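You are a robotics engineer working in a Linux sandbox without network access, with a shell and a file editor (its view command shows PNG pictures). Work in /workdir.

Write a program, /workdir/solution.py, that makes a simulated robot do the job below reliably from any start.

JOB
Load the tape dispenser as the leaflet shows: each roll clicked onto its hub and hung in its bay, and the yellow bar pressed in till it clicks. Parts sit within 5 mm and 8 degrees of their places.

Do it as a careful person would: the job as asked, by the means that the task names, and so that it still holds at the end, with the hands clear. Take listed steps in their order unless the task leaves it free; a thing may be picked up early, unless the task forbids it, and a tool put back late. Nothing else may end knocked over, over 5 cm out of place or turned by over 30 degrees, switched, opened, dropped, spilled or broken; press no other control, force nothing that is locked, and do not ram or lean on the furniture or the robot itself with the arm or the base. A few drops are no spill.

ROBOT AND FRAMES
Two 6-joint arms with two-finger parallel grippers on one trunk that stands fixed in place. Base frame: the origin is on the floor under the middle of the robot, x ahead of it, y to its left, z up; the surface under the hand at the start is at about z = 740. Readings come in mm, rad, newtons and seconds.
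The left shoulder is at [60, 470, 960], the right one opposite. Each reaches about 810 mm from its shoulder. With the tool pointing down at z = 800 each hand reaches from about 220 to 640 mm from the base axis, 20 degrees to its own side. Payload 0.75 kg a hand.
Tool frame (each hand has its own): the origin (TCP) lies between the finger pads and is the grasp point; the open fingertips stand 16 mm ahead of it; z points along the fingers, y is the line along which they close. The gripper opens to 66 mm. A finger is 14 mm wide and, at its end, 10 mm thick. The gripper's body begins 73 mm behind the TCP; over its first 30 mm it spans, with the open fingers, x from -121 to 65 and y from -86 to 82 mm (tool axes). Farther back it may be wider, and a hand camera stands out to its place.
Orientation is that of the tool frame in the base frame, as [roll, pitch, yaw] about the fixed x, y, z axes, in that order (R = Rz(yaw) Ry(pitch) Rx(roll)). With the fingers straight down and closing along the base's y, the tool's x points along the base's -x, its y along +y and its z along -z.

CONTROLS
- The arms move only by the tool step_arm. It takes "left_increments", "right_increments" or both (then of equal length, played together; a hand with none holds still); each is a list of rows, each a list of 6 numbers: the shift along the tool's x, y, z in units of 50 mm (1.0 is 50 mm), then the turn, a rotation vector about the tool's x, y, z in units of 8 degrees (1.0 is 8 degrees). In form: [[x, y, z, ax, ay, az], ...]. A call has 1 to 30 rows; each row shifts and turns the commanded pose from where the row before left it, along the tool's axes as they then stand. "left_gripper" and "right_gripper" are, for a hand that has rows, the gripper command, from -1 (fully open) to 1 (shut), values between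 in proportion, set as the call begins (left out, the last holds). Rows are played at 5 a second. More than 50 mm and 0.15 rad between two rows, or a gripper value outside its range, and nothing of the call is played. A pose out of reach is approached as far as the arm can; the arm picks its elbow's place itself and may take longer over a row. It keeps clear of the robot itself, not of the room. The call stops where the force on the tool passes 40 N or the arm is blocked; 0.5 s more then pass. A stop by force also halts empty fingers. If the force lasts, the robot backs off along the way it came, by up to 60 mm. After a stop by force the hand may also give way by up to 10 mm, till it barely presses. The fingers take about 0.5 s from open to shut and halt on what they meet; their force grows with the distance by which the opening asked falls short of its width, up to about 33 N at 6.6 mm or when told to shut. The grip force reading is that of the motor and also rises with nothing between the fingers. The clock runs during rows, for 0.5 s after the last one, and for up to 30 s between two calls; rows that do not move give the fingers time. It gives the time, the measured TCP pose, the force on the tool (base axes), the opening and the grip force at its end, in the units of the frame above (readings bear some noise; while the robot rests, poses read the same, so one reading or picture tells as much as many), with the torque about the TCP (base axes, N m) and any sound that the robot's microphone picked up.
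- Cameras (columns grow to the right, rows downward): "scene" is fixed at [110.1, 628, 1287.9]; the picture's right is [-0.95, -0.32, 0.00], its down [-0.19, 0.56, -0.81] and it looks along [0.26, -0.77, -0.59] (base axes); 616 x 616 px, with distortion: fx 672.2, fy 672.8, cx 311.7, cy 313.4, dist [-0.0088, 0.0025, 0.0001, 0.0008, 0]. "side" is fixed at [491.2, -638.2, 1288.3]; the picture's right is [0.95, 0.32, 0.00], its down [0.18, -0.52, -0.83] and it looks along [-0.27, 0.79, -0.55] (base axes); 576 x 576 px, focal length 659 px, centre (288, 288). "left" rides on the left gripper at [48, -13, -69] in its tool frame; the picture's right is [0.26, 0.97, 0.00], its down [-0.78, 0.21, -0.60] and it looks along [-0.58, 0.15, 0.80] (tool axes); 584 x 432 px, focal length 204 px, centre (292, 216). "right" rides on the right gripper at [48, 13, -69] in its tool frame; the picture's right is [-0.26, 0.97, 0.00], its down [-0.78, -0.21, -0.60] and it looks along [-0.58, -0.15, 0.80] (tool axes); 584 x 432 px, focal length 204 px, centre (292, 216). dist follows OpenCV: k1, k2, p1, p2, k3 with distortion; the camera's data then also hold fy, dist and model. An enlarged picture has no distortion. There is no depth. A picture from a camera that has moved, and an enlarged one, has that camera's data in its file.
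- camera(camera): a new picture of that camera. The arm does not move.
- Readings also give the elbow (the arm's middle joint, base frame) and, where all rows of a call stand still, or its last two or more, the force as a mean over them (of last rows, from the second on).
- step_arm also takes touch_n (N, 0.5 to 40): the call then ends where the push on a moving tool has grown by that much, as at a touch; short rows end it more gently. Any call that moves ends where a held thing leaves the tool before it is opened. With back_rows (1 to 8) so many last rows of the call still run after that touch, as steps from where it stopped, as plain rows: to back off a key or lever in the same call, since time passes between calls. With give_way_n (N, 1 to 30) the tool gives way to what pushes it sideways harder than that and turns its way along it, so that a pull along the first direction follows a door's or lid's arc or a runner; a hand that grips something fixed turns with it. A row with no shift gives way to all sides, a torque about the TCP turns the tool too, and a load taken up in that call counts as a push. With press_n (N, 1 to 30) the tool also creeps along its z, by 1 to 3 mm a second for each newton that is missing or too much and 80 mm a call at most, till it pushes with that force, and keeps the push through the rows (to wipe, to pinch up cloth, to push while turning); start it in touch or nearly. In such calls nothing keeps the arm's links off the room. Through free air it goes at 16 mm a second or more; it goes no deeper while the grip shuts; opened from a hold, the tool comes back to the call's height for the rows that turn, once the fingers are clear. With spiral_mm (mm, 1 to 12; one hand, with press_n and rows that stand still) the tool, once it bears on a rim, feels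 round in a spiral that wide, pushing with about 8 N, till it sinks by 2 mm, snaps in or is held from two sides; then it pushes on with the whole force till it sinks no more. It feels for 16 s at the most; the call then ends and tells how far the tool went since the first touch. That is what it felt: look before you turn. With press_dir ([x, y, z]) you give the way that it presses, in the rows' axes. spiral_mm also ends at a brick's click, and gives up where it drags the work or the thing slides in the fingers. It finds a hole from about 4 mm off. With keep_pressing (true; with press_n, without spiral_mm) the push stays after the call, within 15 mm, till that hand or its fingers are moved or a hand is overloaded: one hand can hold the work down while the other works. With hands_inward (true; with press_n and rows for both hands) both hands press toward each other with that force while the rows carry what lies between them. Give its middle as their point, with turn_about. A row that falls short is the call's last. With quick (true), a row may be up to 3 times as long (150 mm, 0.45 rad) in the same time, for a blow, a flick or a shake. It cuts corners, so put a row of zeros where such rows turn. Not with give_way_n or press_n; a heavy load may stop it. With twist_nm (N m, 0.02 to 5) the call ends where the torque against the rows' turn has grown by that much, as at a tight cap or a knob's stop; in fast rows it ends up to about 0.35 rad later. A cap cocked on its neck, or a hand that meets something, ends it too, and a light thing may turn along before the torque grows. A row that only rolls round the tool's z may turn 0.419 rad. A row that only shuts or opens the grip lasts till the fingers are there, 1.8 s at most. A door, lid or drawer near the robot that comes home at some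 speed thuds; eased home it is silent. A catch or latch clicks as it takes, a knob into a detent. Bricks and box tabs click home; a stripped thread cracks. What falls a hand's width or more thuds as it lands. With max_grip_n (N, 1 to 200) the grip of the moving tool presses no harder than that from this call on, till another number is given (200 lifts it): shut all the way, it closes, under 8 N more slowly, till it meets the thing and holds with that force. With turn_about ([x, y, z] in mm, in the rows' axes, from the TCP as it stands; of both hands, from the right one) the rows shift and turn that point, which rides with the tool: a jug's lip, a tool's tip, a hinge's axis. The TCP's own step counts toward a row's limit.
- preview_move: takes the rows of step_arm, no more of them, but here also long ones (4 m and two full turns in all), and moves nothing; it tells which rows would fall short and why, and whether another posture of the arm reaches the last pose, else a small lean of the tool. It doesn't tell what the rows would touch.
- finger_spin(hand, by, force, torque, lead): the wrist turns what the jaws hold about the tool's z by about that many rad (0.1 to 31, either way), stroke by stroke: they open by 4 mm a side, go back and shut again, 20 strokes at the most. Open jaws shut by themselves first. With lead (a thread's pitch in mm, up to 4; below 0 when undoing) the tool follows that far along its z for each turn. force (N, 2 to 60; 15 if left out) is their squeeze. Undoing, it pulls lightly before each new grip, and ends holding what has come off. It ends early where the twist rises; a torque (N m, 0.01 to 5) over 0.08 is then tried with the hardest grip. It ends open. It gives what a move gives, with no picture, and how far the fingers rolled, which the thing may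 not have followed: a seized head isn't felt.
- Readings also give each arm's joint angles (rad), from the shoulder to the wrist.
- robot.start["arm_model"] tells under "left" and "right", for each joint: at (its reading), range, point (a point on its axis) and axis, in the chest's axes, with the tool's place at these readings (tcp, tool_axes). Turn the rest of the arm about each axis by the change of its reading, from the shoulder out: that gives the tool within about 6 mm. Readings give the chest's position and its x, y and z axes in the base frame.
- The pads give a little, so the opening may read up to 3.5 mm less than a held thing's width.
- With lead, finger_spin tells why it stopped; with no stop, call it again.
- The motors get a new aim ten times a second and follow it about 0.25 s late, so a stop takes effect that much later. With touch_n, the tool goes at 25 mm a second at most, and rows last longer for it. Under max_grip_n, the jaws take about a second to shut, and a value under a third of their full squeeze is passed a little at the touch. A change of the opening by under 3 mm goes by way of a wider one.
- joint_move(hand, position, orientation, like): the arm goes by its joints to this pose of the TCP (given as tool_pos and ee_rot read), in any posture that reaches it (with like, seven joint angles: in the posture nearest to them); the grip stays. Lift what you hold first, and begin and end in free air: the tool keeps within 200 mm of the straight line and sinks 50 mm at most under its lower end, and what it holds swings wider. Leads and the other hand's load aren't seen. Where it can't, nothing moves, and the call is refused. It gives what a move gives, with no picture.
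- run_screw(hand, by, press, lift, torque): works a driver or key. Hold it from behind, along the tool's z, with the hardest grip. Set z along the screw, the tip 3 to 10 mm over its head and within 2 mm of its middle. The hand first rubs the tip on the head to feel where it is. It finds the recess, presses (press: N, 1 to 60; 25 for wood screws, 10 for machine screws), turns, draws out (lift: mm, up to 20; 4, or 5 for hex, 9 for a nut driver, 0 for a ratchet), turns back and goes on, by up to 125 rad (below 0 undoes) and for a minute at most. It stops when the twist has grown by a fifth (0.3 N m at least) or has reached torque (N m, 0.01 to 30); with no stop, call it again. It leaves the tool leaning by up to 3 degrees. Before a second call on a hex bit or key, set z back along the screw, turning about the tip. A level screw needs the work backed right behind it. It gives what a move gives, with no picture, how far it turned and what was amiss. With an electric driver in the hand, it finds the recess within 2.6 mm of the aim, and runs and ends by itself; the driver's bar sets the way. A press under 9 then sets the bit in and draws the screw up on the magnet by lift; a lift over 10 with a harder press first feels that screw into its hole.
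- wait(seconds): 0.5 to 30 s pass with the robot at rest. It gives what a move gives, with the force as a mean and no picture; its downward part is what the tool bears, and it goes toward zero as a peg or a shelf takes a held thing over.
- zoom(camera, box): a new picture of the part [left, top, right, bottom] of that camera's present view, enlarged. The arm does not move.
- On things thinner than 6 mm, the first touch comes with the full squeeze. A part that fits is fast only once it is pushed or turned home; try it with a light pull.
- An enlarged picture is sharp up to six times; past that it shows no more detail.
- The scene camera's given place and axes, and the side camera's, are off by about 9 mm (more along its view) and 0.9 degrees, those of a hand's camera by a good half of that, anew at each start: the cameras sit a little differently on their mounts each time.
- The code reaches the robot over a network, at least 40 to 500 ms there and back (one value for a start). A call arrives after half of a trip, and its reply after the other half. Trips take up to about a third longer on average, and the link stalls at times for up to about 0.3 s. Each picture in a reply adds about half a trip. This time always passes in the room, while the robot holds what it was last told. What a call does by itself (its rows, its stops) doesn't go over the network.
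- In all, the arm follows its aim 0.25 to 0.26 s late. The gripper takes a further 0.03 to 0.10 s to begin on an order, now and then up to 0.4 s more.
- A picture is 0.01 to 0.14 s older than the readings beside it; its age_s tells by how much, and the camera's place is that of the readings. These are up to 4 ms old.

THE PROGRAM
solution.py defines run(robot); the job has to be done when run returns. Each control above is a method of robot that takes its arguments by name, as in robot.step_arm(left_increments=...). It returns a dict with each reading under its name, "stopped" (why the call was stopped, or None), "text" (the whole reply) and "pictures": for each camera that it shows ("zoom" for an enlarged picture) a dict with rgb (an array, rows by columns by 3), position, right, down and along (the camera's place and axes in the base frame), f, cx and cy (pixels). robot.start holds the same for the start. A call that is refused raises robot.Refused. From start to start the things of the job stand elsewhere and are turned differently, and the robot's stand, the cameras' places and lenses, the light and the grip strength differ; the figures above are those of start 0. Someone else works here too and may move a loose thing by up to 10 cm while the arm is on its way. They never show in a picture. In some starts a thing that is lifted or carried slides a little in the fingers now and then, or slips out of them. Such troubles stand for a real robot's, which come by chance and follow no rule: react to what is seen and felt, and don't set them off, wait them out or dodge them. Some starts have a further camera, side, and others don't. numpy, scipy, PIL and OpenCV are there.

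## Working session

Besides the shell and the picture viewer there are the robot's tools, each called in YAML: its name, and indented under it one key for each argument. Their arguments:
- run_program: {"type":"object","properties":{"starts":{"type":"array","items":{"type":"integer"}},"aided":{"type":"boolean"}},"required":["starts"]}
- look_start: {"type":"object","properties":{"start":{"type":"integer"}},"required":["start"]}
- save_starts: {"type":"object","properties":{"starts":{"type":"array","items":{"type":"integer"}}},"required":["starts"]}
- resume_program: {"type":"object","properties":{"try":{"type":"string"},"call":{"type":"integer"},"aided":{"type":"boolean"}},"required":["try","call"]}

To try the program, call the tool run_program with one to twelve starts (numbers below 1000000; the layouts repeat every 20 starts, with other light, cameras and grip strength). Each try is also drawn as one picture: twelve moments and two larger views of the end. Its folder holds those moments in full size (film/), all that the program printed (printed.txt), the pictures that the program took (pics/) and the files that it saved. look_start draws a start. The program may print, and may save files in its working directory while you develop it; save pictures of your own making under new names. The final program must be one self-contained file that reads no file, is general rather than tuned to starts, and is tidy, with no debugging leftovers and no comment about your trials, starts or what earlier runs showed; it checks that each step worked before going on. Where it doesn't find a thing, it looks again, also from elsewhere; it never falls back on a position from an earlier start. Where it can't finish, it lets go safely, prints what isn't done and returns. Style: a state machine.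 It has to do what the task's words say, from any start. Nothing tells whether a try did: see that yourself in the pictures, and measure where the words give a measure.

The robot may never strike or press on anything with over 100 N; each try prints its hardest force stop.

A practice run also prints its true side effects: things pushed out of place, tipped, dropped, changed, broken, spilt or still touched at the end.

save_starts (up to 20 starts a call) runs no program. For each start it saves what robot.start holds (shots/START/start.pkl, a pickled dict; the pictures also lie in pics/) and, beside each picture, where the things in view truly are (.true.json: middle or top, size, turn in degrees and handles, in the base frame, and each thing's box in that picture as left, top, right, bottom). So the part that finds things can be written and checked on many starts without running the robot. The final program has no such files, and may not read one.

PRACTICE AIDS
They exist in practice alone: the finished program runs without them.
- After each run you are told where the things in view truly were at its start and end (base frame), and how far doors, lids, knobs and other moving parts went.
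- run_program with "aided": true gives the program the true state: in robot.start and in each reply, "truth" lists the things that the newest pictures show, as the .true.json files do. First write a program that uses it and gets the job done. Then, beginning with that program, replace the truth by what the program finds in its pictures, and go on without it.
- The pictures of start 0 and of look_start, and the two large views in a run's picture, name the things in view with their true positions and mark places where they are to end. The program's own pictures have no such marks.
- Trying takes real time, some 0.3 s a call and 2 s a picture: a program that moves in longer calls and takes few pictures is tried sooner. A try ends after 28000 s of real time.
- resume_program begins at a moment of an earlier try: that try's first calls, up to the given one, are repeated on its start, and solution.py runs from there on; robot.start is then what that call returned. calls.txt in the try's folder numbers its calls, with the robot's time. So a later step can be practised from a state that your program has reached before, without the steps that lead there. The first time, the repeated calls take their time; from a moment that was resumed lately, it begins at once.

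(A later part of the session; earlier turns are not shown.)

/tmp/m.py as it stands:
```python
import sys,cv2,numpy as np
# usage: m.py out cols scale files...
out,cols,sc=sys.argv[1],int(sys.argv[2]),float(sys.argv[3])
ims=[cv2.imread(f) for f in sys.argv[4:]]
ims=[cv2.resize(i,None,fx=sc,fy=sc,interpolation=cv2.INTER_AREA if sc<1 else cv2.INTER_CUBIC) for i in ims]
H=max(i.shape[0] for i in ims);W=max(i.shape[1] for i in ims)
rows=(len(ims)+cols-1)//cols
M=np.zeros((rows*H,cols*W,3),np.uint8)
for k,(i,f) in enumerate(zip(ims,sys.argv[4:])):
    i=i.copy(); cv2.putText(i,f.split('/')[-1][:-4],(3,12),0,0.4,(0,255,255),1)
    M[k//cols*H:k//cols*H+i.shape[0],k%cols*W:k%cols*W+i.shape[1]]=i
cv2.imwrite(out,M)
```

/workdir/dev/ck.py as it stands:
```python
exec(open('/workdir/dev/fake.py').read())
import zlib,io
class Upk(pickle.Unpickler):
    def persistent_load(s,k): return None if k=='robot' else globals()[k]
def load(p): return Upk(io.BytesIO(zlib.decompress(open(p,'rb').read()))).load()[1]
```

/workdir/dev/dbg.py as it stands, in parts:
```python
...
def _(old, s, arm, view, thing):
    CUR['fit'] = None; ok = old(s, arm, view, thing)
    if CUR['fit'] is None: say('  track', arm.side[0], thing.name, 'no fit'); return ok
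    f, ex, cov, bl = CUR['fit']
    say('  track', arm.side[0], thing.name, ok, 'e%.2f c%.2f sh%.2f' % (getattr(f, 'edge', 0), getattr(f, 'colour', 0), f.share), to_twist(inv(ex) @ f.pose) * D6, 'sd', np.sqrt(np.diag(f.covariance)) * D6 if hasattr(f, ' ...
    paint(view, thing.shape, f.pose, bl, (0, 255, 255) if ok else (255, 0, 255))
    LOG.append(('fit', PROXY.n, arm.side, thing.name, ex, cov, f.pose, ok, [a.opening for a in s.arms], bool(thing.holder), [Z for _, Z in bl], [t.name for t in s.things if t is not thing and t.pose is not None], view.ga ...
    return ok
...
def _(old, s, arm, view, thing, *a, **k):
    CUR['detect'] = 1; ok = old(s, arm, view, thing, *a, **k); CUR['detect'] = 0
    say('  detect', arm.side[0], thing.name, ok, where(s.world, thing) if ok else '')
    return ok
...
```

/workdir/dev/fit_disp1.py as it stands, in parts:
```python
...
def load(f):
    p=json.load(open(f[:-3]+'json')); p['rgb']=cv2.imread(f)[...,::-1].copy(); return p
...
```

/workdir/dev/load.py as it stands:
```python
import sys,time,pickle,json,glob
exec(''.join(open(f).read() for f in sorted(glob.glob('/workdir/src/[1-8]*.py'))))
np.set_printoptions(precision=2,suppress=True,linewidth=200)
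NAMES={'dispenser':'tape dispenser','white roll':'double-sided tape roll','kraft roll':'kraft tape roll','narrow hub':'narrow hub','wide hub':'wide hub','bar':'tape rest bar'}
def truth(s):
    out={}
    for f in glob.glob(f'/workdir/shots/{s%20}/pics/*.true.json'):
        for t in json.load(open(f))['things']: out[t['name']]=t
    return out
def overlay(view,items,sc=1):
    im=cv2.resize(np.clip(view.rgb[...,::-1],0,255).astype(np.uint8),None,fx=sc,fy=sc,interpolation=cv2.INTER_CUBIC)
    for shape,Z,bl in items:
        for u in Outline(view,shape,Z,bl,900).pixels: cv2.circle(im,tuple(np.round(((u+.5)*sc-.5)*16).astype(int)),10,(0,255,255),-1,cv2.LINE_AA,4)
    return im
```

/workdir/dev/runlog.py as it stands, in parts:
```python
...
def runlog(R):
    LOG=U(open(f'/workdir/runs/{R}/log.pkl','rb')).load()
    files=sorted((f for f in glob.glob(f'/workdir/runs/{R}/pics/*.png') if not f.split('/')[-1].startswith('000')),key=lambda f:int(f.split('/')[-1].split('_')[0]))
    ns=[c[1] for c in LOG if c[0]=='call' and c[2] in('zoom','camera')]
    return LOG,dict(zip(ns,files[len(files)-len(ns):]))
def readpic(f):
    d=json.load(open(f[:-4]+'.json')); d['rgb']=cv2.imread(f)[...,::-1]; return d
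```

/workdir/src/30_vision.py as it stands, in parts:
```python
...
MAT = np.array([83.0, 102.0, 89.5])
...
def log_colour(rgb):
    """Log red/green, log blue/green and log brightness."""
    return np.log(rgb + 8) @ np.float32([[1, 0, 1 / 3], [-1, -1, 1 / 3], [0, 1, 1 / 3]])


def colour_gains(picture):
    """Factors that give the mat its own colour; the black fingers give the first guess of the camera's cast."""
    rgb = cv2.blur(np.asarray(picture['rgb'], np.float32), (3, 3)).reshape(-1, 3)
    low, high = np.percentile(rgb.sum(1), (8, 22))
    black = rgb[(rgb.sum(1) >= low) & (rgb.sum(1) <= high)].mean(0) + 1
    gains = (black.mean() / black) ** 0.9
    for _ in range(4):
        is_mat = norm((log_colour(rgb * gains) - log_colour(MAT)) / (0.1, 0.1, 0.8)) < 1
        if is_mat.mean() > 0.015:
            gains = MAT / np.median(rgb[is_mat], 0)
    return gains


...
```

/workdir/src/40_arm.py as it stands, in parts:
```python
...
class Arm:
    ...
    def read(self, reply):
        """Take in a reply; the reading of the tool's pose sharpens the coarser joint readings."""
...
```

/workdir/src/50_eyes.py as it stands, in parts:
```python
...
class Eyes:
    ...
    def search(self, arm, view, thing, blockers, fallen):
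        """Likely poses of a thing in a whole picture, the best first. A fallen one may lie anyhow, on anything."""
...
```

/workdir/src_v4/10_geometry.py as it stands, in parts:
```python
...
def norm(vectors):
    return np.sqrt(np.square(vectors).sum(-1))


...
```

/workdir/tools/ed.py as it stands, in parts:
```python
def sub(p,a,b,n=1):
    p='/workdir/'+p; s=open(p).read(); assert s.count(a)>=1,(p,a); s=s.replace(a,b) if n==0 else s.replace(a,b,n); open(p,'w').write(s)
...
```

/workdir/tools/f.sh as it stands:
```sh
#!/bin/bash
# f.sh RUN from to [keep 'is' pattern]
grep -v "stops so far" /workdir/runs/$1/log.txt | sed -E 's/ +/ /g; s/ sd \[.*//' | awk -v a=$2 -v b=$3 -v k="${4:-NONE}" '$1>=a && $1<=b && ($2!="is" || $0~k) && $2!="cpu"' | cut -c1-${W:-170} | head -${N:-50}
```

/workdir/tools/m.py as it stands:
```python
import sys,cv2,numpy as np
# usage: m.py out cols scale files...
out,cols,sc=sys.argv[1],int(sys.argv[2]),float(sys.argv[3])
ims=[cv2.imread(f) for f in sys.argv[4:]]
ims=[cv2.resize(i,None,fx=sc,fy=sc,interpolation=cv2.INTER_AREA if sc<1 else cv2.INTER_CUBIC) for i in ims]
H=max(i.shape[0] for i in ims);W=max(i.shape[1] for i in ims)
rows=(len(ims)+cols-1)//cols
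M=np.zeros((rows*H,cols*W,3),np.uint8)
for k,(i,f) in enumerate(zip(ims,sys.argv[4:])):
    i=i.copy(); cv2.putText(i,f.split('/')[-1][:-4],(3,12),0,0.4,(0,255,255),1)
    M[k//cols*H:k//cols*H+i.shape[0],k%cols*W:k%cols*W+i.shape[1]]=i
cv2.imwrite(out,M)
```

View /tmp/m.png

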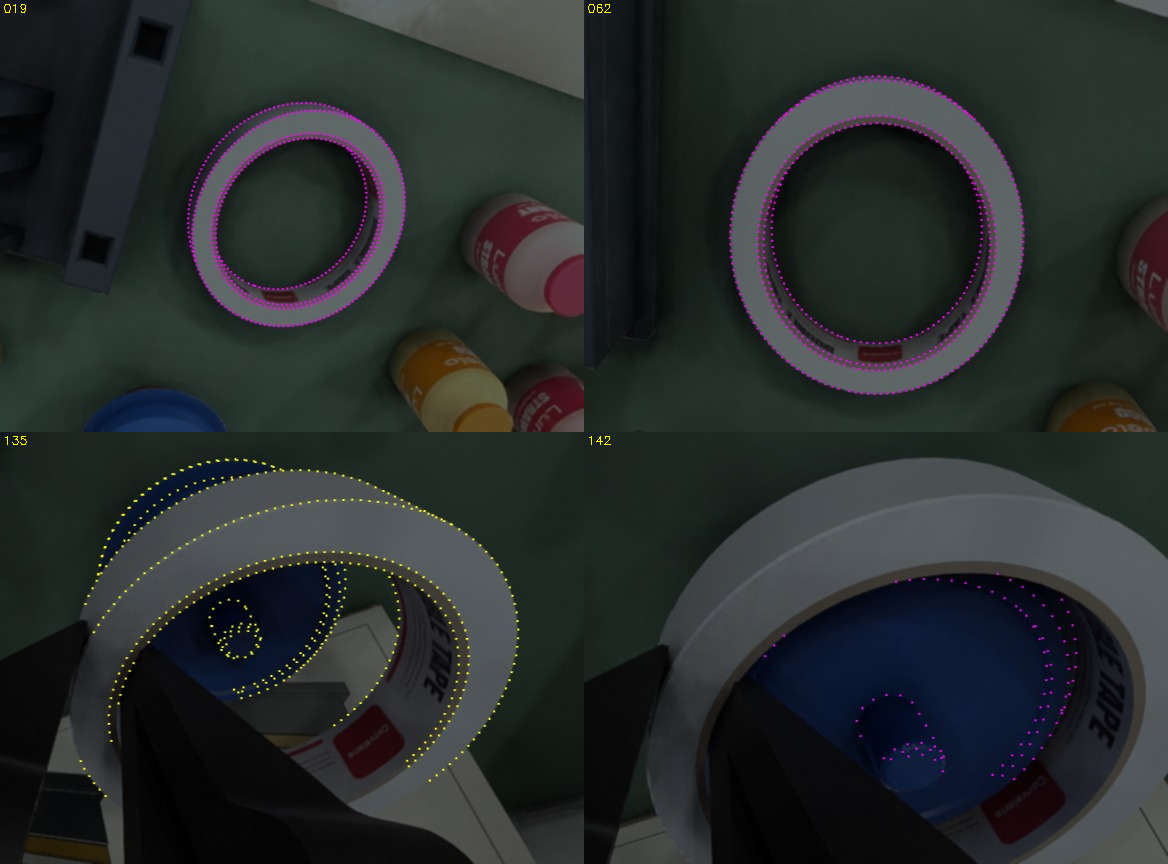

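```bash
cd /workdir && N=60 W=200 tools/f.sh 038_start63 0 69 | grep -E 'fit|detect|exam|track' | head -70; cat dev/runlog.py; ls runs/038_start63/pics | head -40 | tr '\n' ' '
```

```text
6 fit e0.81 c0.68 sh0.66
6 detect r dispenser True [313.3 71.6 785. ] [ -0. 0. -175.5]
7 fit e0.74 c0.89 sh1.00
7 detect r narrow hub True [449.9 208.3 793. ] [-0.1 0. 0.1]
7 detect r white roll False 
8 fit e0.75 c0.94 sh1.00
8 detect r wide hub True [460.3 -71.4 799. ] [0. 0. 0.1]
9 fit e0.84 c0.36 sh1.00
9 detect r kraft roll True [346.4 -82.4 758. ] [-0. 0. -0.]
10 fit e0.85 c0.38 sh1.00
10 detect r bar True [444.7 57.2 753. ] [ -0.1 0. 107.6]
16 track l dispenser True e0.71 c0.60 sh1.00 [-21. -15.3 -5.4 -2.8 1.6 -3.4]
17 track l narrow hub True e0.68 c0.63 sh1.00 [-1.5 0.1 2.2 -0.2 0.4 0.1]
18 fit e0.79 c0.07 sh1.00
19 fit e0.80 c0.06 sh1.00
19 detect l white roll False 
20 track l wide hub True e0.71 c0.87 sh0.83 [-2.3 1.4 0.5 0.1 0.4 0.2]
21 track l kraft roll True e0.80 c0.40 sh1.00 [-1. 0.5 0.6 -0.3 0.2 0. ]
22 track l bar True e0.79 c0.30 sh0.93 [ 1.3 -0.2 -0. -0.2 -0.2 -0.1]
28 track r dispenser True e0.81 c0.73 sh0.63 [-0.7 -1.5 -0.9 -0.1 0.1 0.1]
29 track r narrow hub True e0.75 c0.91 sh1.00 [-0.4 -1.1 1. -0.2 0. -0. ]
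29 detect r white roll False 
30 track r wide hub True e0.76 c0.93 sh1.00 [ 0.1 -0.1 0.6 -0. 0. 0.1]
31 track r kraft roll True e0.84 c0.36 sh1.00 [ 0.4 -0.2 -1.5 0.1 0. -0. ]
32 track r bar True e0.85 c0.35 sh1.00 [-0.2 -0.4 -1.3 -0.4 0.2 0. ]
38 track l dispenser True e0.73 c0.61 sh0.72 [-1.3 3.3 1.2 0.3 -0. -0.2]
39 track l narrow hub True e0.69 c0.77 sh1.00 [-0. 0.3 2. 0.3 -0.1 0.1]
40 fit e0.82 c0.06 sh1.00
41 fit e0.82 c0.05 sh1.00
42 fit e0.83 c0.08 sh1.00
42 detect l white roll False 
43 track l wide hub True e0.72 c0.81 sh1.00 [-1.7 2.2 0.1 0.2 0.1 0.1]
44 track l kraft roll True e0.79 c0.35 sh0.74 [-0.4 0.3 0.1 -0.2 0. 0.1]
45 track l bar True e0.84 c0.54 sh1.00 [ 1. -0.3 -0.2 -0.2 -0.2 0.1]
51 track r dispenser True e0.82 c0.72 sh0.91 [ 3.3 -7.4 0.4 -0.3 -0.2 0. ]
52 fit e0.84 c0.73 sh0.95
53 fit e0.84 c0.73 sh0.95
54 fit e0.84 c0.71 sh0.95
54 detect r white roll True [328.1 225.8 752. ] [-0. 0. 0.]
55 track r wide hub True e0.78 c0.92 sh1.00 [-1.1 -1.7 1.4 -0. 0.1 0. ]
56 track r kraft roll True e0.81 c0.48 sh1.00 [ 1. -0.6 -1.9 0.1 -0.1 -0. ]
56 STATE examine
exec(open('/workdir/dev/ck.py').read())
class U(pickle.Unpickler):
    def find_class(s,m,n):
        try: return super().find_class(m,n)
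        except Exception: return object
def runlog(R):
    LOG=U(open(f'/workdir/runs/{R}/log.pkl','rb')).load()
    files=sorted((f for f in glob.glob(f'/workdir/runs/{R}/pics/*.png') if not f.split('/')[-1].startswith('000')),key=lambda f:int(f.split('/')[-1].split('_')[0]))
    ns=[c[1] for c in LOG if c[0]=='call' and c[2] in('zoom','camera')]
    return LOG,dict(zip(ns,files[len(files)-len(ns):]))
def readpic(f):
    d=json.load(open(f[:-4]+'.json')); d['rgb']=cv2.imread(f)[...,::-1]; return d
000_left.json 000_left.png 000_right.json 000_right.png 000_scene.json 000_scene.png 000_side.json 000_side.png 006_right.json 006_right.png 007_zoom.json 007_zoom.png 009_zoom.json 009_zoom.png 010_zoom.json 010_zoom.png 012_zoom.json 012_zoom.png 013_zoom.json 013_zoom.png 020_left.json 020_left.png 021_zoom.json 021_zoom.png 022_zoom.json 022_zoom.png 023_zoom.json 023_zoom.png 025_zoom.json 025_zoom.png 026_zoom.json 026_zoom.png 027_zoom.json 027_zoom.png 029_zoom.json 029_zoom.png 035_right.json 035_right.png 036_zoom.json 036_zoom.png 
```

```bash
cd /workdir && P=runs/038_start63/pics; python tools/m.py /tmp/m.png 2 1.0 $P/006_right.png $P/020_left.png $P/023_zoom.png $P/035_right.png; cat dev/ck.py; python - <<'E'
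exec(open('/workdir/dev/runlog.py').read())
P='/workdir/runs/038_start63/pics/'
for f in ['006_right','020_left','035_right']:
    p=readpic(P+f+'.png'); print(f,colour_gains(p))
E
```

```text
exec(open('/workdir/dev/fake.py').read())
import zlib,io
class Upk(pickle.Unpickler):
    def persistent_load(s,k): return None if k=='robot' else globals()[k]
def load(p): return Upk(io.BytesIO(zlib.decompress(open(p,'rb').read()))).load()[1]
006_right [1.07 1.07 1.06]
020_left [0.93 1.05 1.03]
035_right [1.07 1.07 1.06]
```

View /tmp/m.png

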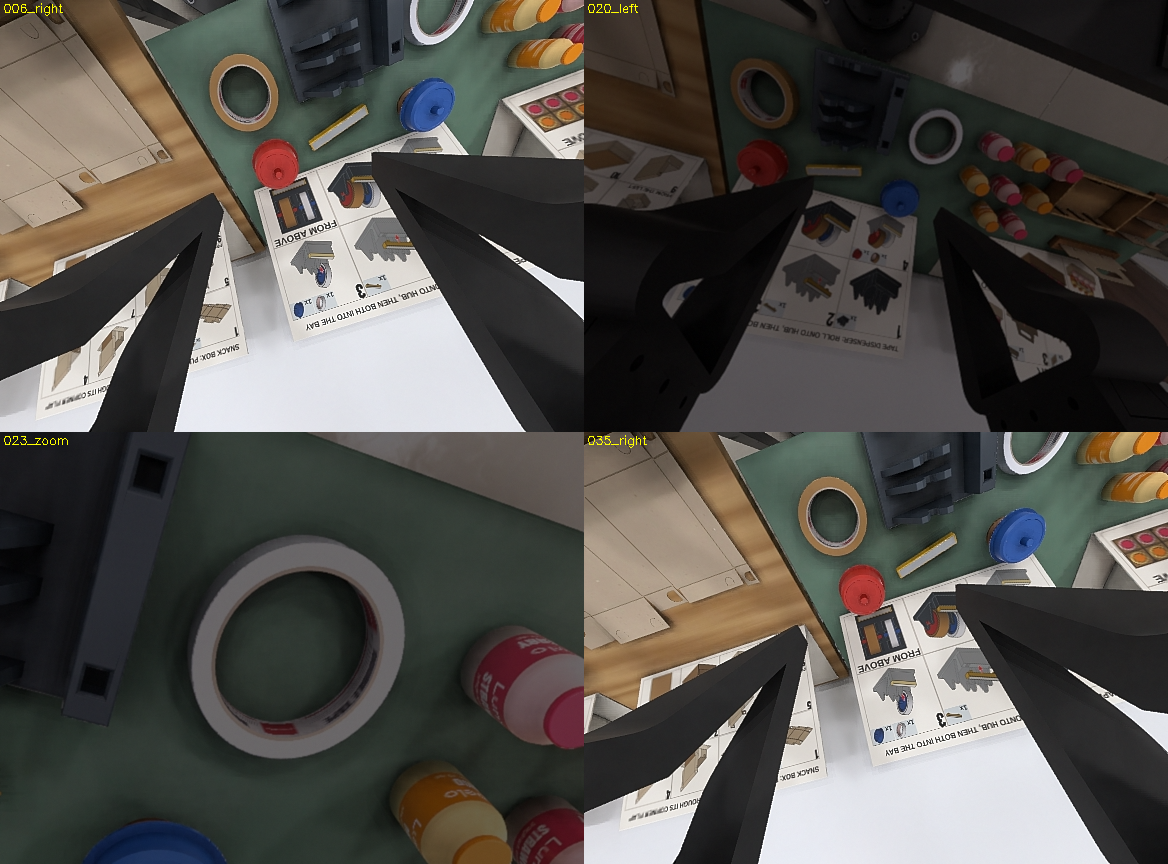

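```bash
cd /workdir && cat dev/fake.py | head -20; cat > dev/gains1.py <<'E'
exec(open('/workdir/dev/runlog.py').read())
import re,collections
fs=[f for f in glob.glob('/workdir/runs/*/pics/*.png')+glob.glob('/workdir/shots/*/pics/*.png') if re.search('_(left|right).png',f)]
by=collections.defaultdict(list)
for f in fs:
    run=f.split('/')[3]; st=run.split('start')[-1]
    by[int(st),f.split('_')[-1][:-4]].append(f)
print(len(fs),len(by))
rows=[]
for k,v in sorted(by.items()):
    v=sorted(v)[-8:]+sorted(v)[:1]
    g=[];sh=[];hi=[]
    for f in v:
        rgb=cv2.imread(f)[...,::-1]; ga=colour_gains({'rgb':rgb}); g.append(ga)
        r=cv2.blur(np.float32(rgb),(3,3)).reshape(-1,3)
        sh.append((norm((log_colour(r*ga)-log_colour(MAT))/(0.1,0.1,0.8))<1).mean()); hi.append(np.percentile(r.mean(1),97))
    g=np.array(g); rows.append((np.median(hi),k,g.mean(1).min(),g.mean(1).max(),np.median(g/g[:,1:2],0)[[0,2]],min(sh),max(sh),min(hi),max(hi)))
for r in sorted(rows,key=lambda r:r[0]): print('%3.0f %s g %.2f-%.2f cast %s mat %.3f-%.3f hi %.0f-%.0f'%(r[0],r[1],r[2],r[3],np.round(r[4],2).tolist(),*r[5:]))
pickle.dump(dict(by),open('/tmp/wholes.pkl','wb'))
E
python dev/gains1.py > /tmp/g.txt; head -22 /tmp/g.txt; echo ...; tail -12 /tmp/g.txt; wc -l /tmp/g.txt
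```

```text
exec(open('/workdir/dev/load.py').read())
import traceback
class Fake:
    class Refused(Exception): pass
    def __init__(s,d):
        s.start=d; s.arms={h:Arm(h,d) for h in('left','right')}; s.op={'left':65.8,'right':65.8}; s.width={'left':0,'right':0}; s.n=0
        for a in s.arms.values(): a.aim=a.q+a.droop
    def reply(s):
        r=dict(stopped=None,text='',heard=None); s.n+=1
        for h,a in s.arms.items():
            q=a.aim-a.droop; T=a.pose(q)
            r.update({h+'_joint angles':np.insert(q*a.signs,2,0),h+'_tool_pos':T[:3,3],h+'_ee_rot':to_angles(T),h+'_opening':s.op[h],h+'_force':[0,0,0]})
        return r
    def wait(s,seconds): return s.reply()
    def joint_move(s,hand,position,orientation,like):
        a=s.arms[hand]; a.aim=np.delete(like,2)*a.signs; return s.reply()
    def step_arm(s,**k):
        for h,a in s.arms.items():
            rows=k.get(h+'_increments',[]); assert len(rows)<=30
            for r in rows:
822 122
 92 (63, 'left') g 1.00-1.00 cast [0.8999999761581421, 0.9900000095367432] mat 0.000-0.014 hi 86-98
138 (57, 'left') g 1.53-1.56 cast [1.02, 1.02] mat 0.162-0.166 hi 138-147
151 (34, 'right') g 1.41-1.80 cast [1.09, 0.98] mat 0.059-0.150 hi 142-168
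169 (50, 'right') g 1.21-1.42 cast [1.05, 0.94] mat 0.088-0.120 hi 153-176
174 (48, 'right') g 1.25-1.49 cast [1.02, 1.04] mat 0.097-0.140 hi 168-189
183 (18, 'right') g 1.52-1.52 cast [1.06, 0.94] mat 0.094-0.094 hi 183-183
185 (28, 'right') g 1.13-1.29 cast [0.97, 1.06] mat 0.073-0.138 hi 171-193
185 (50, 'left') g 0.94-1.10 cast [1.03, 0.95] mat 0.152-0.157 hi 185-217
186 (20, 'left') g 1.09-1.22 cast [0.98, 1.03] mat 0.153-0.163 hi 182-200
188 (13, 'right') g 1.27-1.27 cast [1.12, 0.97] mat 0.079-0.079 hi 188-188
189 (28, 'left') g 1.04-1.16 cast [0.97, 1.03] mat 0.150-0.151 hi 189-205
191 (30, 'right') g 0.97-1.27 cast [1.07, 0.93] mat 0.089-0.136 hi 175-211
192 (42, 'left') g 1.08-1.47 cast [0.97, 1.03] mat 0.144-0.196 hi 182-214
193 (61, 'left') g 1.14-1.16 cast [1.04, 0.98] mat 0.075-0.152 hi 192-193
194 (40, 'right') g 1.06-1.42 cast [1.05, 0.95] mat 0.081-0.147 hi 178-198
194 (12, 'right') g 1.16-1.37 cast [0.99, 1.01] mat 0.107-0.122 hi 185-197
196 (69, 'right') g 1.15-1.29 cast [1.04, 0.94] mat 0.092-0.160 hi 189-211
196 (40, 'left') g 1.09-1.26 cast [1.04, 0.96] mat 0.117-0.200 hi 182-206
196 (14, 'left') g 1.15-1.15 cast [1.02, 0.96] mat 0.170-0.170 hi 196-196
197 (69, 'left') g 1.06-1.21 cast [0.97, 0.96] mat 0.162-0.206 hi 188-206
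197 (64, 'left') g 1.08-1.22 cast [1.02, 0.98] mat 0.157-0.187 hi 181-202
...
243 (21, 'left') g 0.90-0.95 cast [1.02, 0.95] mat 0.121-0.151 hi 223-243
244 (4, 'right') g 0.91-0.91 cast [0.94, 1.08] mat 0.094-0.094 hi 244-244
246 (22, 'left') g 0.85-0.91 cast [0.98, 0.97] mat 0.159-0.195 hi 243-248
247 (10, 'left') g 0.94-0.94 cast [1.0, 0.94] mat 0.160-0.160 hi 247-247
247 (6, 'left') g 0.85-0.94 cast [0.97, 1.05] mat 0.100-0.162 hi 229-247
249 (67, 'right') g 0.75-0.83 cast [0.97, 1.03] mat 0.099-0.139 hi 231-251
250 (66, 'right') g 0.85-0.87 cast [1.02, 1.02] mat 0.079-0.133 hi 233-253
255 (4, 'left') g 0.79-0.79 cast [0.98, 1.02] mat 0.144-0.144 hi 255-255
255 (67, 'left') g 0.76-0.80 cast [1.0, 1.03] mat 0.158-0.184 hi 253-255
255 (19, 'left') g 0.76-0.76 cast [1.02, 1.0] mat 0.193-0.193 hi 255-255
255 (33, 'left') g 0.77-0.97 cast [0.98, 1.06] mat 0.082-0.156 hi 227-255
255 (60, 'right') g 0.78-0.91 cast [1.0, 0.97] mat 0.100-0.162 hi 255-255
123 /tmp/g.txt
```

```bash
cd /workdir && ls -t dev | head -50 | tr '\n' ' '; cat dev/load.py; grep -l "'fit'" dev/*.py; df -h /workdir | tail -1; ls runs/036_start5*/pics | wc -l
```

```text
gains1.py x34.py x33.py x32.py up1.py fake.py dbg.py an42.py runlog.py an41.py an40.py x31.py an10.py an9.py an8.py x30.py plan_all.py x23.py srch.py x20.py ck.py bench.py refit.py bal.py x3.py x2.py an7.py an6.py x1.py load.py an5.py fit_fing2.py ef.py fit_fing.py exp3.py an4.py arm0.py exp2.py an3.py an2.py an1.py exp1.py kin.py fit_parts.py disp.pkl fit_disp1.py fit_disp0.py import sys,time,pickle,json,glob
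exec(''.join(open(f).read() for f in sorted(glob.glob('/workdir/src/[1-8]*.py'))))
np.set_printoptions(precision=2,suppress=True,linewidth=200)
NAMES={'dispenser':'tape dispenser','white roll':'double-sided tape roll','kraft roll':'kraft tape roll','narrow hub':'narrow hub','wide hub':'wide hub','bar':'tape rest bar'}
def truth(s):
    out={}
    for f in glob.glob(f'/workdir/shots/{s%20}/pics/*.true.json'):
        for t in json.load(open(f))['things']: out[t['name']]=t
    return out
def overlay(view,items,sc=1):
    im=cv2.resize(np.clip(view.rgb[...,::-1],0,255).astype(np.uint8),None,fx=sc,fy=sc,interpolation=cv2.INTER_CUBIC)
    for shape,Z,bl in items:
        for u in Outline(view,shape,Z,bl,900).pixels: cv2.circle(im,tuple(np.round(((u+.5)*sc-.5)*16).astype(int)),10,(0,255,255),-1,cv2.LINE_AA,4)
    return im
dev/an42.py
dev/an8.py
dev/dbg.py
dev/refit.py
/dev/vda        252G  4.8G   77G   6% /
1431
```

```bash
cd /workdir && cat dev/refit.py | head -60; cat dev/srch.py | head -40; cat tools/ed.py
```

```text
exec(open('/workdir/dev/load.py').read())
# refit.py run [call numbers]: repeats the tracked fits of a run with the present source
d=pickle.load(open('/workdir/shots/0/start.pkl','rb'))
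class R: start=d
J=Job(R); TH={t.name:t for t in J.things}
def cases(run):
    L=pickle.load(open(f'/workdir/runs/{run}/log.pkl','rb')); calls=[e[1] for e in L if e[0]=='call' and e[2] in('camera','zoom')]
    pics=[f for f in sorted(glob.glob(f'/workdir/runs/{run}/pics/*.png')) if '/000_' not in f][-len(calls):]; at=dict(zip(calls,pics))
    for e in L:
        if e[0]=='fit':
            p=json.load(open(at[e[1]][:-3]+'json')); p['rgb']=cv2.imread(at[e[1]])[...,::-1]; yield e,p
if __name__=='__main__':
  run=sys.argv[1]; want=[int(a) for a in sys.argv[2:]]; ims=[]
  for e,p in cases(run):
    if want and e[1] not in want: continue
    g=colour_gains(dict(rgb=cv2.imread(f'/workdir/runs/{run}/pics/000_{e[2]}.png')[...,::-1])); v=View(p,g); t=TH[e[3]]
    if len(e)>11: bl=list(zip([hand_shape(o) for o in e[8]]+[TH[n].shape for n in e[11]],e[10])); held=e[9]
    else: bl=[(hand_shape(e[8] if (k==0)==(e[2]=='left') else 11),e[10][k]) for k in (0,1)]; held=True
    t0=time.time(); f=best_fit(v,t.shape.held() if held else t.shape,e[4],e[5],bl)
    print(e[1],e[3],'e%.2f c%.2f sh%.2f'%(f.edge,f.colour,f.share),to_twist(inv(e[4])@f.pose)*[1,1,1,57,57,57],np.sqrt(np.diag(e[5]))[:3],round(time.time()-t0,1))
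    ims.append(overlay(v,[(t.shape,f.pose,bl)]))
  if want: cv2.imwrite('/tmp/a.png',cv2.resize(np.hstack(ims),None,fx=.7,fy=.7,interpolation=cv2.INTER_AREA))
# offline test of Eyes.search on the survey pictures of old runs (first survey, uncalibrated arms)
exec(open('/workdir/dev/fake.py').read())
import os
def picture(p):
    d=json.load(open(p[:-4]+'.json')); d['rgb']=cv2.imread(p)[...,::-1]; return d
def shots(r):
    L=[x for x in pickle.load(open(r+'/log.pkl','rb')) if x[0]=='call']; last=None; out=[]
    for _,n,name,kw,rep in L:
        if name=='camera': out.append((n,kw['camera'],last))
        if 'left_joint angles' in rep: last=rep
    ps=sorted(p for p in glob.glob(r+'/pics/*_left.png')+glob.glob(r+'/pics/*_right.png') if '/000_' not in p)
    return [(n,h,rep,picture(p)) for (n,h,rep),p in zip(out,ps)]
if 'srch' in sys.argv[0]:
  for r in sys.argv[1:]:
    s=int(r.split('start')[1]); line=[]
    for n,h,rep,pic in shots('/workdir/runs/'+r)[:2]:
        j=make(s); true={t:j.world.pose(t) for t in j.parts()}
        for a in j.arms: a.read(rep)
        arm=j.arms[h=='right']; view=j.eyes.view(arm,pic); cam=j.world.camera(arm)
        for t in j.parts(): t.pose=None
        o=''
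        for t in j.parts():
            c=j.eyes.search(arm,view,t,j.eyes.blockers(arm,[t]),False,[])[:3]
            ok=[norm(carry(cam@Z,t.shape.middle)-carry(true[t],t.shape.middle))<55 and (t.round or abs((cam@Z)[:3,0]@true[t][:3,0])>.95) for Z in c]
            k=ok.index(True) if True in ok else -1; o+=str(k) if k>=0 else 'x' if c else '-'
            if k>=0: j.world.put(t,cam@c[k],RESTING)
        line.append(h[0]+o)
    print(r,*line,flush=True)
def sub(p,a,b,n=1):
    p='/workdir/'+p; s=open(p).read(); assert s.count(a)>=1,(p,a); s=s.replace(a,b) if n==0 else s.replace(a,b,n); open(p,'w').write(s)
def between(p,a,b,new):
    p='/workdir/'+p; s=open(p).read(); i=s.index(a); j=s.index(b,i); open(p,'w').write(s[:i]+new+s[j:])
```

```bash
cd /workdir && cat > dev/gains2.py <<'E'
exec(open('/workdir/dev/runlog.py').read())
by=pickle.load(open('/tmp/wholes.pkl','rb'))
R=[]
for k,v in by.items():
    for f in v:
        rgb=cv2.imread(f)[...,::-1]; ga=colour_gains({'rgb':rgb})
        r=cv2.blur(np.float32(rgb),(3,3)).reshape(-1,3)
        sh=(norm((log_colour(r*ga)-log_colour(MAT))/(0.1,0.1,0.8))<1).mean()
        R.append((f,ga,sh,np.percentile(r.mean(1),[15,50,75,90,97])))
pickle.dump(R,open('/tmp/gains.pkl','wb'))
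ok=[r for r in R if r[2]>0.015]
print(len(R),len(ok),sorted({r[0].split('/')[3] for r in R if r[2]<=0.015}))
X=np.array([r[3]*r[1].mean() for r in ok])
print(np.percentile(X,[0,1,10,50,90,99,100],axis=0))
print(np.percentile([r[2] for r in ok],[0,1,10,50,90,100]))
E
python dev/gains2.py
```

```text
822 814 ['038_start63']
[[  3.68  62.68 102.17 153.02 185.15]
 [  4.28  66.29 103.62 162.4  194.33]
 [ 31.64  75.29 119.81 185.53 205.29]
 [ 36.16  90.6  154.58 213.48 222.52]
 [ 41.09 106.64 184.99 238.19 245.82]
 [ 43.09 125.59 221.79 259.01 271.62]
 [ 46.41 139.   237.04 267.23 285.41]]
[0.05 0.06 0.09 0.13 0.18 0.24]
```

```bash
cd /workdir && python - <<'E'
import pickle,numpy as np
R=pickle.load(open('/tmp/gains.pkl','rb'))
for r in R:
    if r[3][0]*r[1].mean()<24: print(r[0],r[1].round(2),r[3].round())
E
python - <<'E'
exec(open('/workdir/tools/ed.py').read())
sub('src/30_vision.py','''    """Factors that give the mat its own colour; the black fingers give the first guess of the camera's cast."""''',
'''    """Factors that give the mat its own colour; the black fingers and the white leaflet give the first guess."""''')
sub('src/30_vision.py','''    gains = (black.mean() / black) ** 0.9
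''','''    gains = (black.mean() / black) ** 0.9 * 225 / (np.percentile(rgb.mean(1), 97) + 1)
''')
E
```

```text
/workdir/runs/030_start48/pics/077_left.png [0.91 0.91 0.93] [  5.  72. 113. 185. 239.]
/workdir/runs/030_start48/pics/184_left.png [0.9  0.91 0.92] [  5.  79. 134. 192. 237.]
/workdir/runs/030_start48/pics/160_left.png [0.98 0.98 1.  ] [  4.  75. 123. 224. 233.]
/workdir/runs/030_start48/pics/339_left.png [1.07 1.07 1.09] [  3.  69. 124. 164. 209.]
/workdir/runs/030_start48/pics/346_left.png [0.98 0.98 1.  ] [  4.  74. 134. 175. 225.]
/workdir/runs/030_start48/pics/211_left.png [1.01 1.01 1.03] [  4.  68. 106. 204. 217.]
/workdir/runs/030_start48/pics/317_left.png [0.93 0.92 0.94] [  5.  81. 135. 229. 245.]
/workdir/runs/030_start48/pics/270_left.png [0.99 0.99 1.01] [  4.  78. 132. 225. 237.]
/workdir/runs/030_start48/pics/294_left.png [0.97 0.96 0.98] [  4.  84. 138. 191. 234.]
/workdir/runs/030_start48/pics/134_left.png [1.   1.   1.02] [  4.  74. 122. 208. 223.]
/workdir/runs/030_start48/pics/246_left.png [0.87 0.87 0.89] [  5.  91. 149. 233. 251.]
/workdir/runs/032_start48/pics/117_left.png [0.91 0.91 0.93] [  5.  81. 133. 226. 241.]
/workdir/runs/032_start48/pics/148_left.png [0.85 0.86 0.87] [  6.  86. 142. 250. 255.]
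/workdir/runs/032_start48/pics/175_left.png [0.89 0.9  0.92] [  5.  71. 115. 187. 242.]
/workdir/runs/032_start48/pics/180_left.png [0.91 0.91 0.93] [  5.  69. 113. 187. 242.]
/workdir/runs/030_start45/pics/947_left.png [1.01 1.   0.99] [ 23.  75. 108. 185. 198.]
/workdir/runs/030_start45/pics/980_left.png [1.   0.99 0.98] [ 23.  76. 109. 187. 199.]
/workdir/runs/030_start45/pics/913_left.png [0.89 0.89 0.87] [ 27.  85. 122. 208. 221.]
/workdir/runs/030_start45/pics/879_left.png [0.91 0.9  0.89] [ 26.  84. 120. 204. 217.]
/workdir/runs/030_start45/pics/608_left.png [1.03 1.03 1.01] [ 20.  62. 102. 151. 198.]
/workdir/runs/030_start45/pics/845_left.png [0.97 0.96 0.95] [ 24.  79. 113. 193. 205.]
/workdir/runs/030_start45/pics/811_left.png [0.99 0.98 0.97] [ 23.  77. 110. 188. 201.]
/workdir/runs/030_start45/pics/706_left.png [1.01 1.   0.99] [ 22.  76. 110. 186. 198.]
/workdir/runs/030_start45/pics/777_left.png [0.95 0.94 0.93] [ 25.  81. 115. 197. 210.]
/workdir/runs/038_start63/pics/487_left.png [0.94 1.04 1.03] [11. 29. 55. 78. 94.]
/workdir/runs/038_start63/pics/048_left.png [0.93 1.04 1.03] [11. 35. 72. 93. 96.]
/workdir/runs/038_start63/pics/000_left.png [0.93 1.04 1.03] [ 8. 27. 50. 80. 88.]
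/workdir/runs/038_start63/pics/079_left.png [0.94 1.04 1.03] [ 7. 25. 51. 74. 87.]
/workdir/runs/038_start63/pics/020_left.png [0.93 1.05 1.03] [ 8. 29. 55. 84. 86.]
/workdir/runs/038_start63/pics/288_left.png [0.94 1.04 1.03] [11. 28. 47. 76. 92.]
/workdir/runs/038_start63/pics/468_left.png [0.94 1.04 1.03] [12. 30. 50. 81. 98.]
/workdir/runs/038_start63/pics/308_left.png [0.94 1.04 1.03] [11. 29. 55. 79. 93.]
```

```bash
cd /workdir && python tools/m.py /tmp/m.png 2 0.9 runs/030_start48/pics/000_left.png runs/030_start48/pics/077_left.png
```

```text
(no output)
```

View /tmp/m.png

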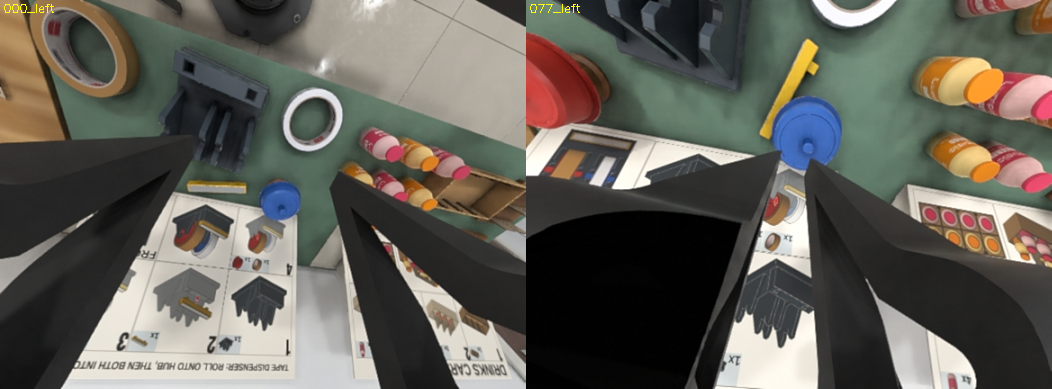

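```bash
cd /workdir && cat > dev/gains3.py <<'E'
exec(open('/workdir/dev/runlog.py').read())
by=pickle.load(open('/tmp/wholes.pkl','rb'))
rows=[]
for k,v in by.items():
    f=sorted(v,key=lambda f:('/000_' not in f,f))[0]
    rgb=np.float32(cv2.imread(f)[...,::-1]); g=rgb.mean(2); ga=colour_gains({'rgb':rgb})
    hp=g-cv2.GaussianBlur(g,(0,0),1.5); lo=cv2.GaussianBlur(g,(0,0),2)
    grad=np.hypot(cv2.Sobel(lo,-1,1,0),cv2.Sobel(lo,-1,0,1))/8
    flat=cv2.dilate(grad,np.ones((5,5)))<0.7
    noise=hp[flat&(lo<245)].std()
    gr=np.hypot(cv2.Sobel(g,-1,1,0),cv2.Sobel(g,-1,0,1))/8
    sharp=np.percentile(gr,99.5)/np.percentile(grad,99.5)
    rows.append((k,noise*ga.mean(),sharp,ga[0]/ga[1],ga[2]/ga[1],ga.mean()))
for j,n in enumerate(['noise','sharp','r','b','gain'],1):
    s=sorted(rows,key=lambda r:r[j]); print(n,[(r[0],round(float(r[j]),2)) for r in s[:3]+[s[len(s)//2]]+s[-4:]])
E
python dev/gains3.py
```

```text
noise [((33, 'left'), 0.55), ((67, 'right'), 0.56), ((17, 'right'), 0.57), ((55, 'right'), 0.76), ((57, 'left'), 1.15), ((12, 'right'), 1.24), ((48, 'right'), 1.27), ((63, 'left'), 2.07)]
sharp [((51, 'right'), 1.79), ((53, 'right'), 1.79), ((27, 'right'), 1.83), ((61, 'right'), 2.37), ((5, 'left'), 3.14), ((64, 'right'), 3.23), ((6, 'left'), 3.23), ((62, 'left'), 3.28)]
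r [((3, 'left'), 0.92), ((58, 'left'), 0.93), ((17, 'right'), 0.94), ((13, 'left'), 1.01), ((26, 'left'), 1.08), ((35, 'right'), 1.1), ((13, 'right'), 1.12), ((6, 'right'), 1.42)]
b [((6, 'right'), 0.87), ((27, 'right'), 0.91), ((52, 'right'), 0.92), ((29, 'left'), 0.99), ((2, 'left'), 1.06), ((54, 'right'), 1.06), ((3, 'left'), 1.06), ((4, 'right'), 1.08)]
gain [((19, 'left'), 0.76), ((33, 'left'), 0.77), ((67, 'left'), 0.77), ((7, 'right'), 1.04), ((48, 'right'), 1.49), ((18, 'right'), 1.52), ((57, 'left'), 1.56), ((63, 'left'), 3.07)]
```

```bash
cd /workdir && python - <<'E'
exec(open('/workdir/dev/runlog.py').read())
by=pickle.load(open('/tmp/wholes.pkl','rb'))
ims=[]
for k in [(6,'right'),(63,'left')]:
    v=sorted(by[k],key=lambda f:('/000_' not in f,f))
    for f in (v[0],v[-1]):
        rgb=cv2.imread(f)[...,::-1]; g=colour_gains({'rgb':rgb}); print(f,g)
        ims.append(np.clip(rgb*g,0,255).astype(np.uint8)[...,::-1])
cv2.imwrite('/tmp/m.png',np.vstack([np.hstack(ims[:2]),np.hstack(ims[2:])]))
old=pickle.load(open('/tmp/gains.pkl','rb'))
for f,ga,sh,_ in old:
    g=colour_gains({'rgb':cv2.imread(f)[...,::-1]})
    if np.abs(np.log(g/ga)).max()>0.03: print(f,ga,g)
E
```

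```text
/workdir/runs/025_start6/pics/000_right.png [1.21 0.85 0.74]
/workdir/runs/029_start6/pics/546_right.png [1.12 0.79 0.69]
/workdir/runs/038_start63/pics/000_left.png [3.04 3.05 3.12]
/workdir/runs/038_start63/pics/487_left.png [2.76 2.79 2.85]
/workdir/runs/038_start63/pics/487_left.png [0.94 1.04 1.03] [2.76 2.79 2.85]
/workdir/runs/038_start63/pics/048_left.png [0.93 1.04 1.03] [2.67 2.74 2.79]
/workdir/runs/038_start63/pics/000_left.png [0.93 1.04 1.03] [3.04 3.05 3.12]
/workdir/runs/038_start63/pics/079_left.png [0.94 1.04 1.03] [3.06 3.09 3.16]
/workdir/runs/038_start63/pics/020_left.png [0.93 1.05 1.03] [3.   3.03 3.1 ]
/workdir/runs/038_start63/pics/288_left.png [0.94 1.04 1.03] [2.75 2.75 2.81]
/workdir/runs/038_start63/pics/468_left.png [0.94 1.04 1.03] [2.55 2.56 2.62]
/workdir/runs/038_start63/pics/308_left.png [0.94 1.04 1.03] [2.77 2.8  2.86]
```

View /tmp/m.png

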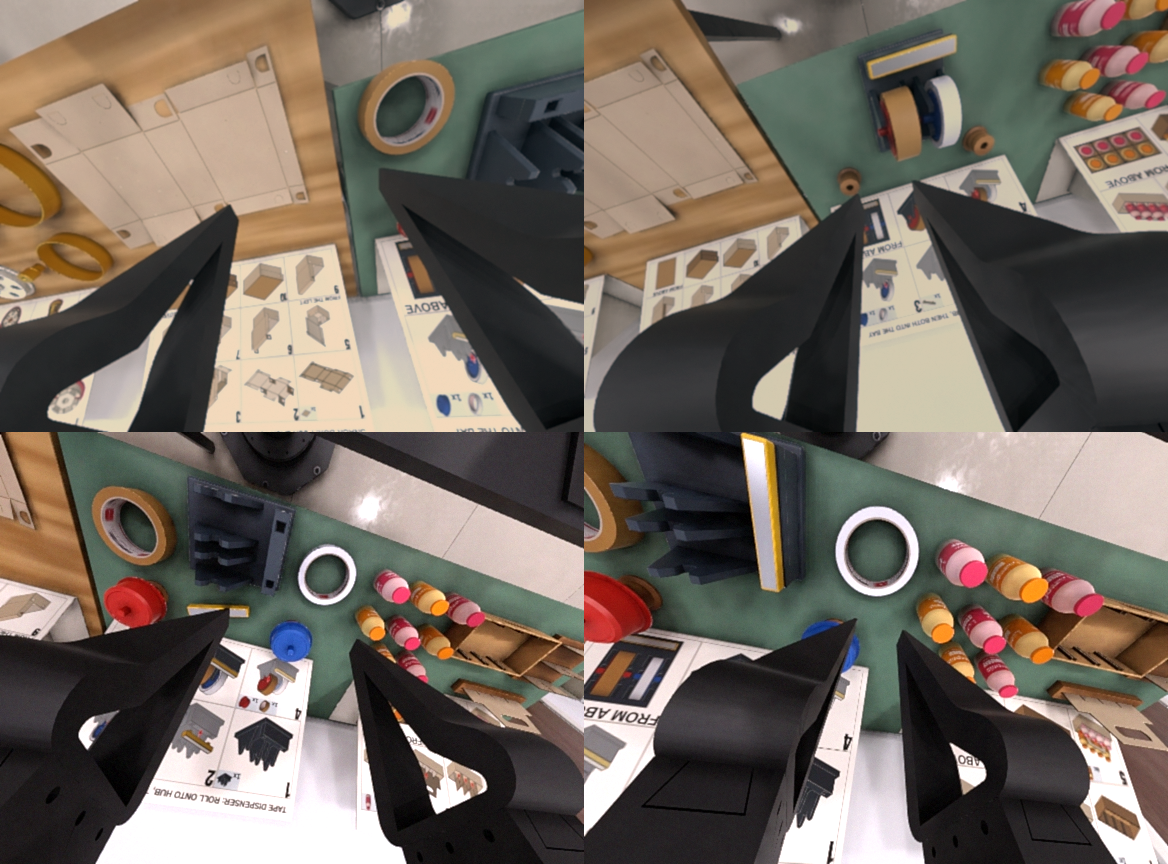

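save_starts:
  starts: [1000,1001,1002,1003,1004,1005,1006,1007,1008,1009,1010,1011,1012,1013,1014,1015,1016,1017,1018,1019]

```text
shots/1000: start.pkl, pics/000_scene.true.json, pics/000_right.true.json, pics/000_left.true.json, pics/000_side.true.json
shots/1001: start.pkl, pics/000_scene.true.json, pics/000_right.true.json, pics/000_left.true.json, pics/000_side.true.json
shots/1002: start.pkl, pics/000_scene.true.json, pics/000_right.true.json, pics/000_left.true.json, pics/000_side.true.json
shots/1003: start.pkl, pics/000_scene.true.json, pics/000_right.true.json, pics/000_left.true.json, pics/000_side.true.json
shots/1004: start.pkl, pics/000_scene.true.json, pics/000_right.true.json, pics/000_left.true.json, pics/000_side.true.json
shots/1005: start.pkl, pics/000_scene.true.json, pics/000_right.true.json, pics/000_left.true.json, pics/000_side.true.json
shots/1006: start.pkl, pics/000_scene.true.json, pics/000_right.true.json, pics/000_left.true.json, pics/000_side.true.json
shots/1007: start.pkl, pics/000_scene.true.json, pics/000_right.true.json, pics/000_left.true.json, pics/000_side.true.json
shots/1008: start.pkl, pics/000_scene.true.json, pics/000_right.true.json, pics/000_left.true.json, pics/000_side.true.json
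shots/1009: start.pkl, pics/000_scene.true.json, pics/000_right.true.json, pics/000_left.true.json, pics/000_side.true.json
shots/1010: start.pkl, pics/000_scene.true.json, pics/000_right.true.json, pics/000_left.true.json, pics/000_side.true.json
shots/1011: start.pkl, pics/000_scene.true.json, pics/000_right.true.json, pics/000_left.true.json, pics/000_side.true.json
shots/1012: start.pkl, pics/000_scene.true.json, pics/000_right.true.json, pics/000_left.true.json, pics/000_side.true.json
shots/1013: start.pkl, pics/000_scene.true.json, pics/000_right.true.json, pics/000_left.true.json, pics/000_side.true.json
shots/1014: start.pkl, pics/000_scene.true.json, pics/000_right.true.json, pics/000_left.true.json, pics/000_side.true.json
shots/1015: start.pkl, pics/000_scene.true.json, pics/000_right.true.json, pics/000_left.true.json, pics/000_side.true.json
shots/1016: start.pkl, pics/000_scene.true.json, pics/000_right.true.json, pics/000_left.true.json, pics/000_side.true.json
shots/1017: start.pkl, pics/000_scene.true.json, pics/000_right.true.json, pics/000_left.true.json, pics/000_side.true.json
shots/1018: start.pkl, pics/000_scene.true.json, pics/000_right.true.json, pics/000_left.true.json, pics/000_side.true.json
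shots/1019: start.pkl, pics/000_scene.true.json, pics/000_right.true.json, pics/000_left.true.json, pics/000_side.true.json
```

save_starts:
  starts: [1020,1021,1022,1023,1024,1025,1026,1027,1028,1029,1030,1031,1032,1033,1034,1035,1036,1037,1038,1039]

```text
shots/1020: start.pkl, pics/000_scene.true.json, pics/000_right.true.json, pics/000_left.true.json, pics/000_side.true.json
shots/1021: start.pkl, pics/000_scene.true.json, pics/000_right.true.json, pics/000_left.true.json, pics/000_side.true.json
shots/1022: start.pkl, pics/000_scene.true.json, pics/000_right.true.json, pics/000_left.true.json, pics/000_side.true.json
shots/1023: start.pkl, pics/000_scene.true.json, pics/000_right.true.json, pics/000_left.true.json, pics/000_side.true.json
shots/1024: start.pkl, pics/000_scene.true.json, pics/000_right.true.json, pics/000_left.true.json, pics/000_side.true.json
shots/1025: start.pkl, pics/000_scene.true.json, pics/000_right.true.json, pics/000_left.true.json, pics/000_side.true.json
shots/1026: start.pkl, pics/000_scene.true.json, pics/000_right.true.json, pics/000_left.true.json, pics/000_side.true.json
shots/1027: start.pkl, pics/000_scene.true.json, pics/000_right.true.json, pics/000_left.true.json, pics/000_side.true.json
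shots/1028: start.pkl, pics/000_scene.true.json, pics/000_right.true.json, pics/000_left.true.json, pics/000_side.true.json
shots/1029: start.pkl, pics/000_scene.true.json, pics/000_right.true.json, pics/000_left.true.json, pics/000_side.true.json
shots/1030: start.pkl, pics/000_scene.true.json, pics/000_right.true.json, pics/000_left.true.json, pics/000_side.true.json
shots/1031: start.pkl, pics/000_scene.true.json, pics/000_right.true.json, pics/000_left.true.json, pics/000_side.true.json
shots/1032: start.pkl, pics/000_scene.true.json, pics/000_right.true.json, pics/000_left.true.json, pics/000_side.true.json
shots/1033: start.pkl, pics/000_scene.true.json, pics/000_right.true.json, pics/000_left.true.json, pics/000_side.true.json
shots/1034: start.pkl, pics/000_scene.true.json, pics/000_right.true.json, pics/000_left.true.json, pics/000_side.true.json
shots/1035: start.pkl, pics/000_scene.true.json, pics/000_right.true.json, pics/000_left.true.json, pics/000_side.true.json
shots/1036: start.pkl, pics/000_scene.true.json, pics/000_right.true.json, pics/000_left.true.json, pics/000_side.true.json
shots/1037: start.pkl, pics/000_scene.true.json, pics/000_right.true.json, pics/000_left.true.json, pics/000_side.true.json
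shots/1038: start.pkl, pics/000_scene.true.json, pics/000_right.true.json, pics/000_left.true.json, pics/000_side.true.json
shots/1039: start.pkl, pics/000_scene.true.json, pics/000_right.true.json, pics/000_left.true.json, pics/000_side.true.json
```

```bash
ls /workdir/shots | wc -l
```

```text
60
```

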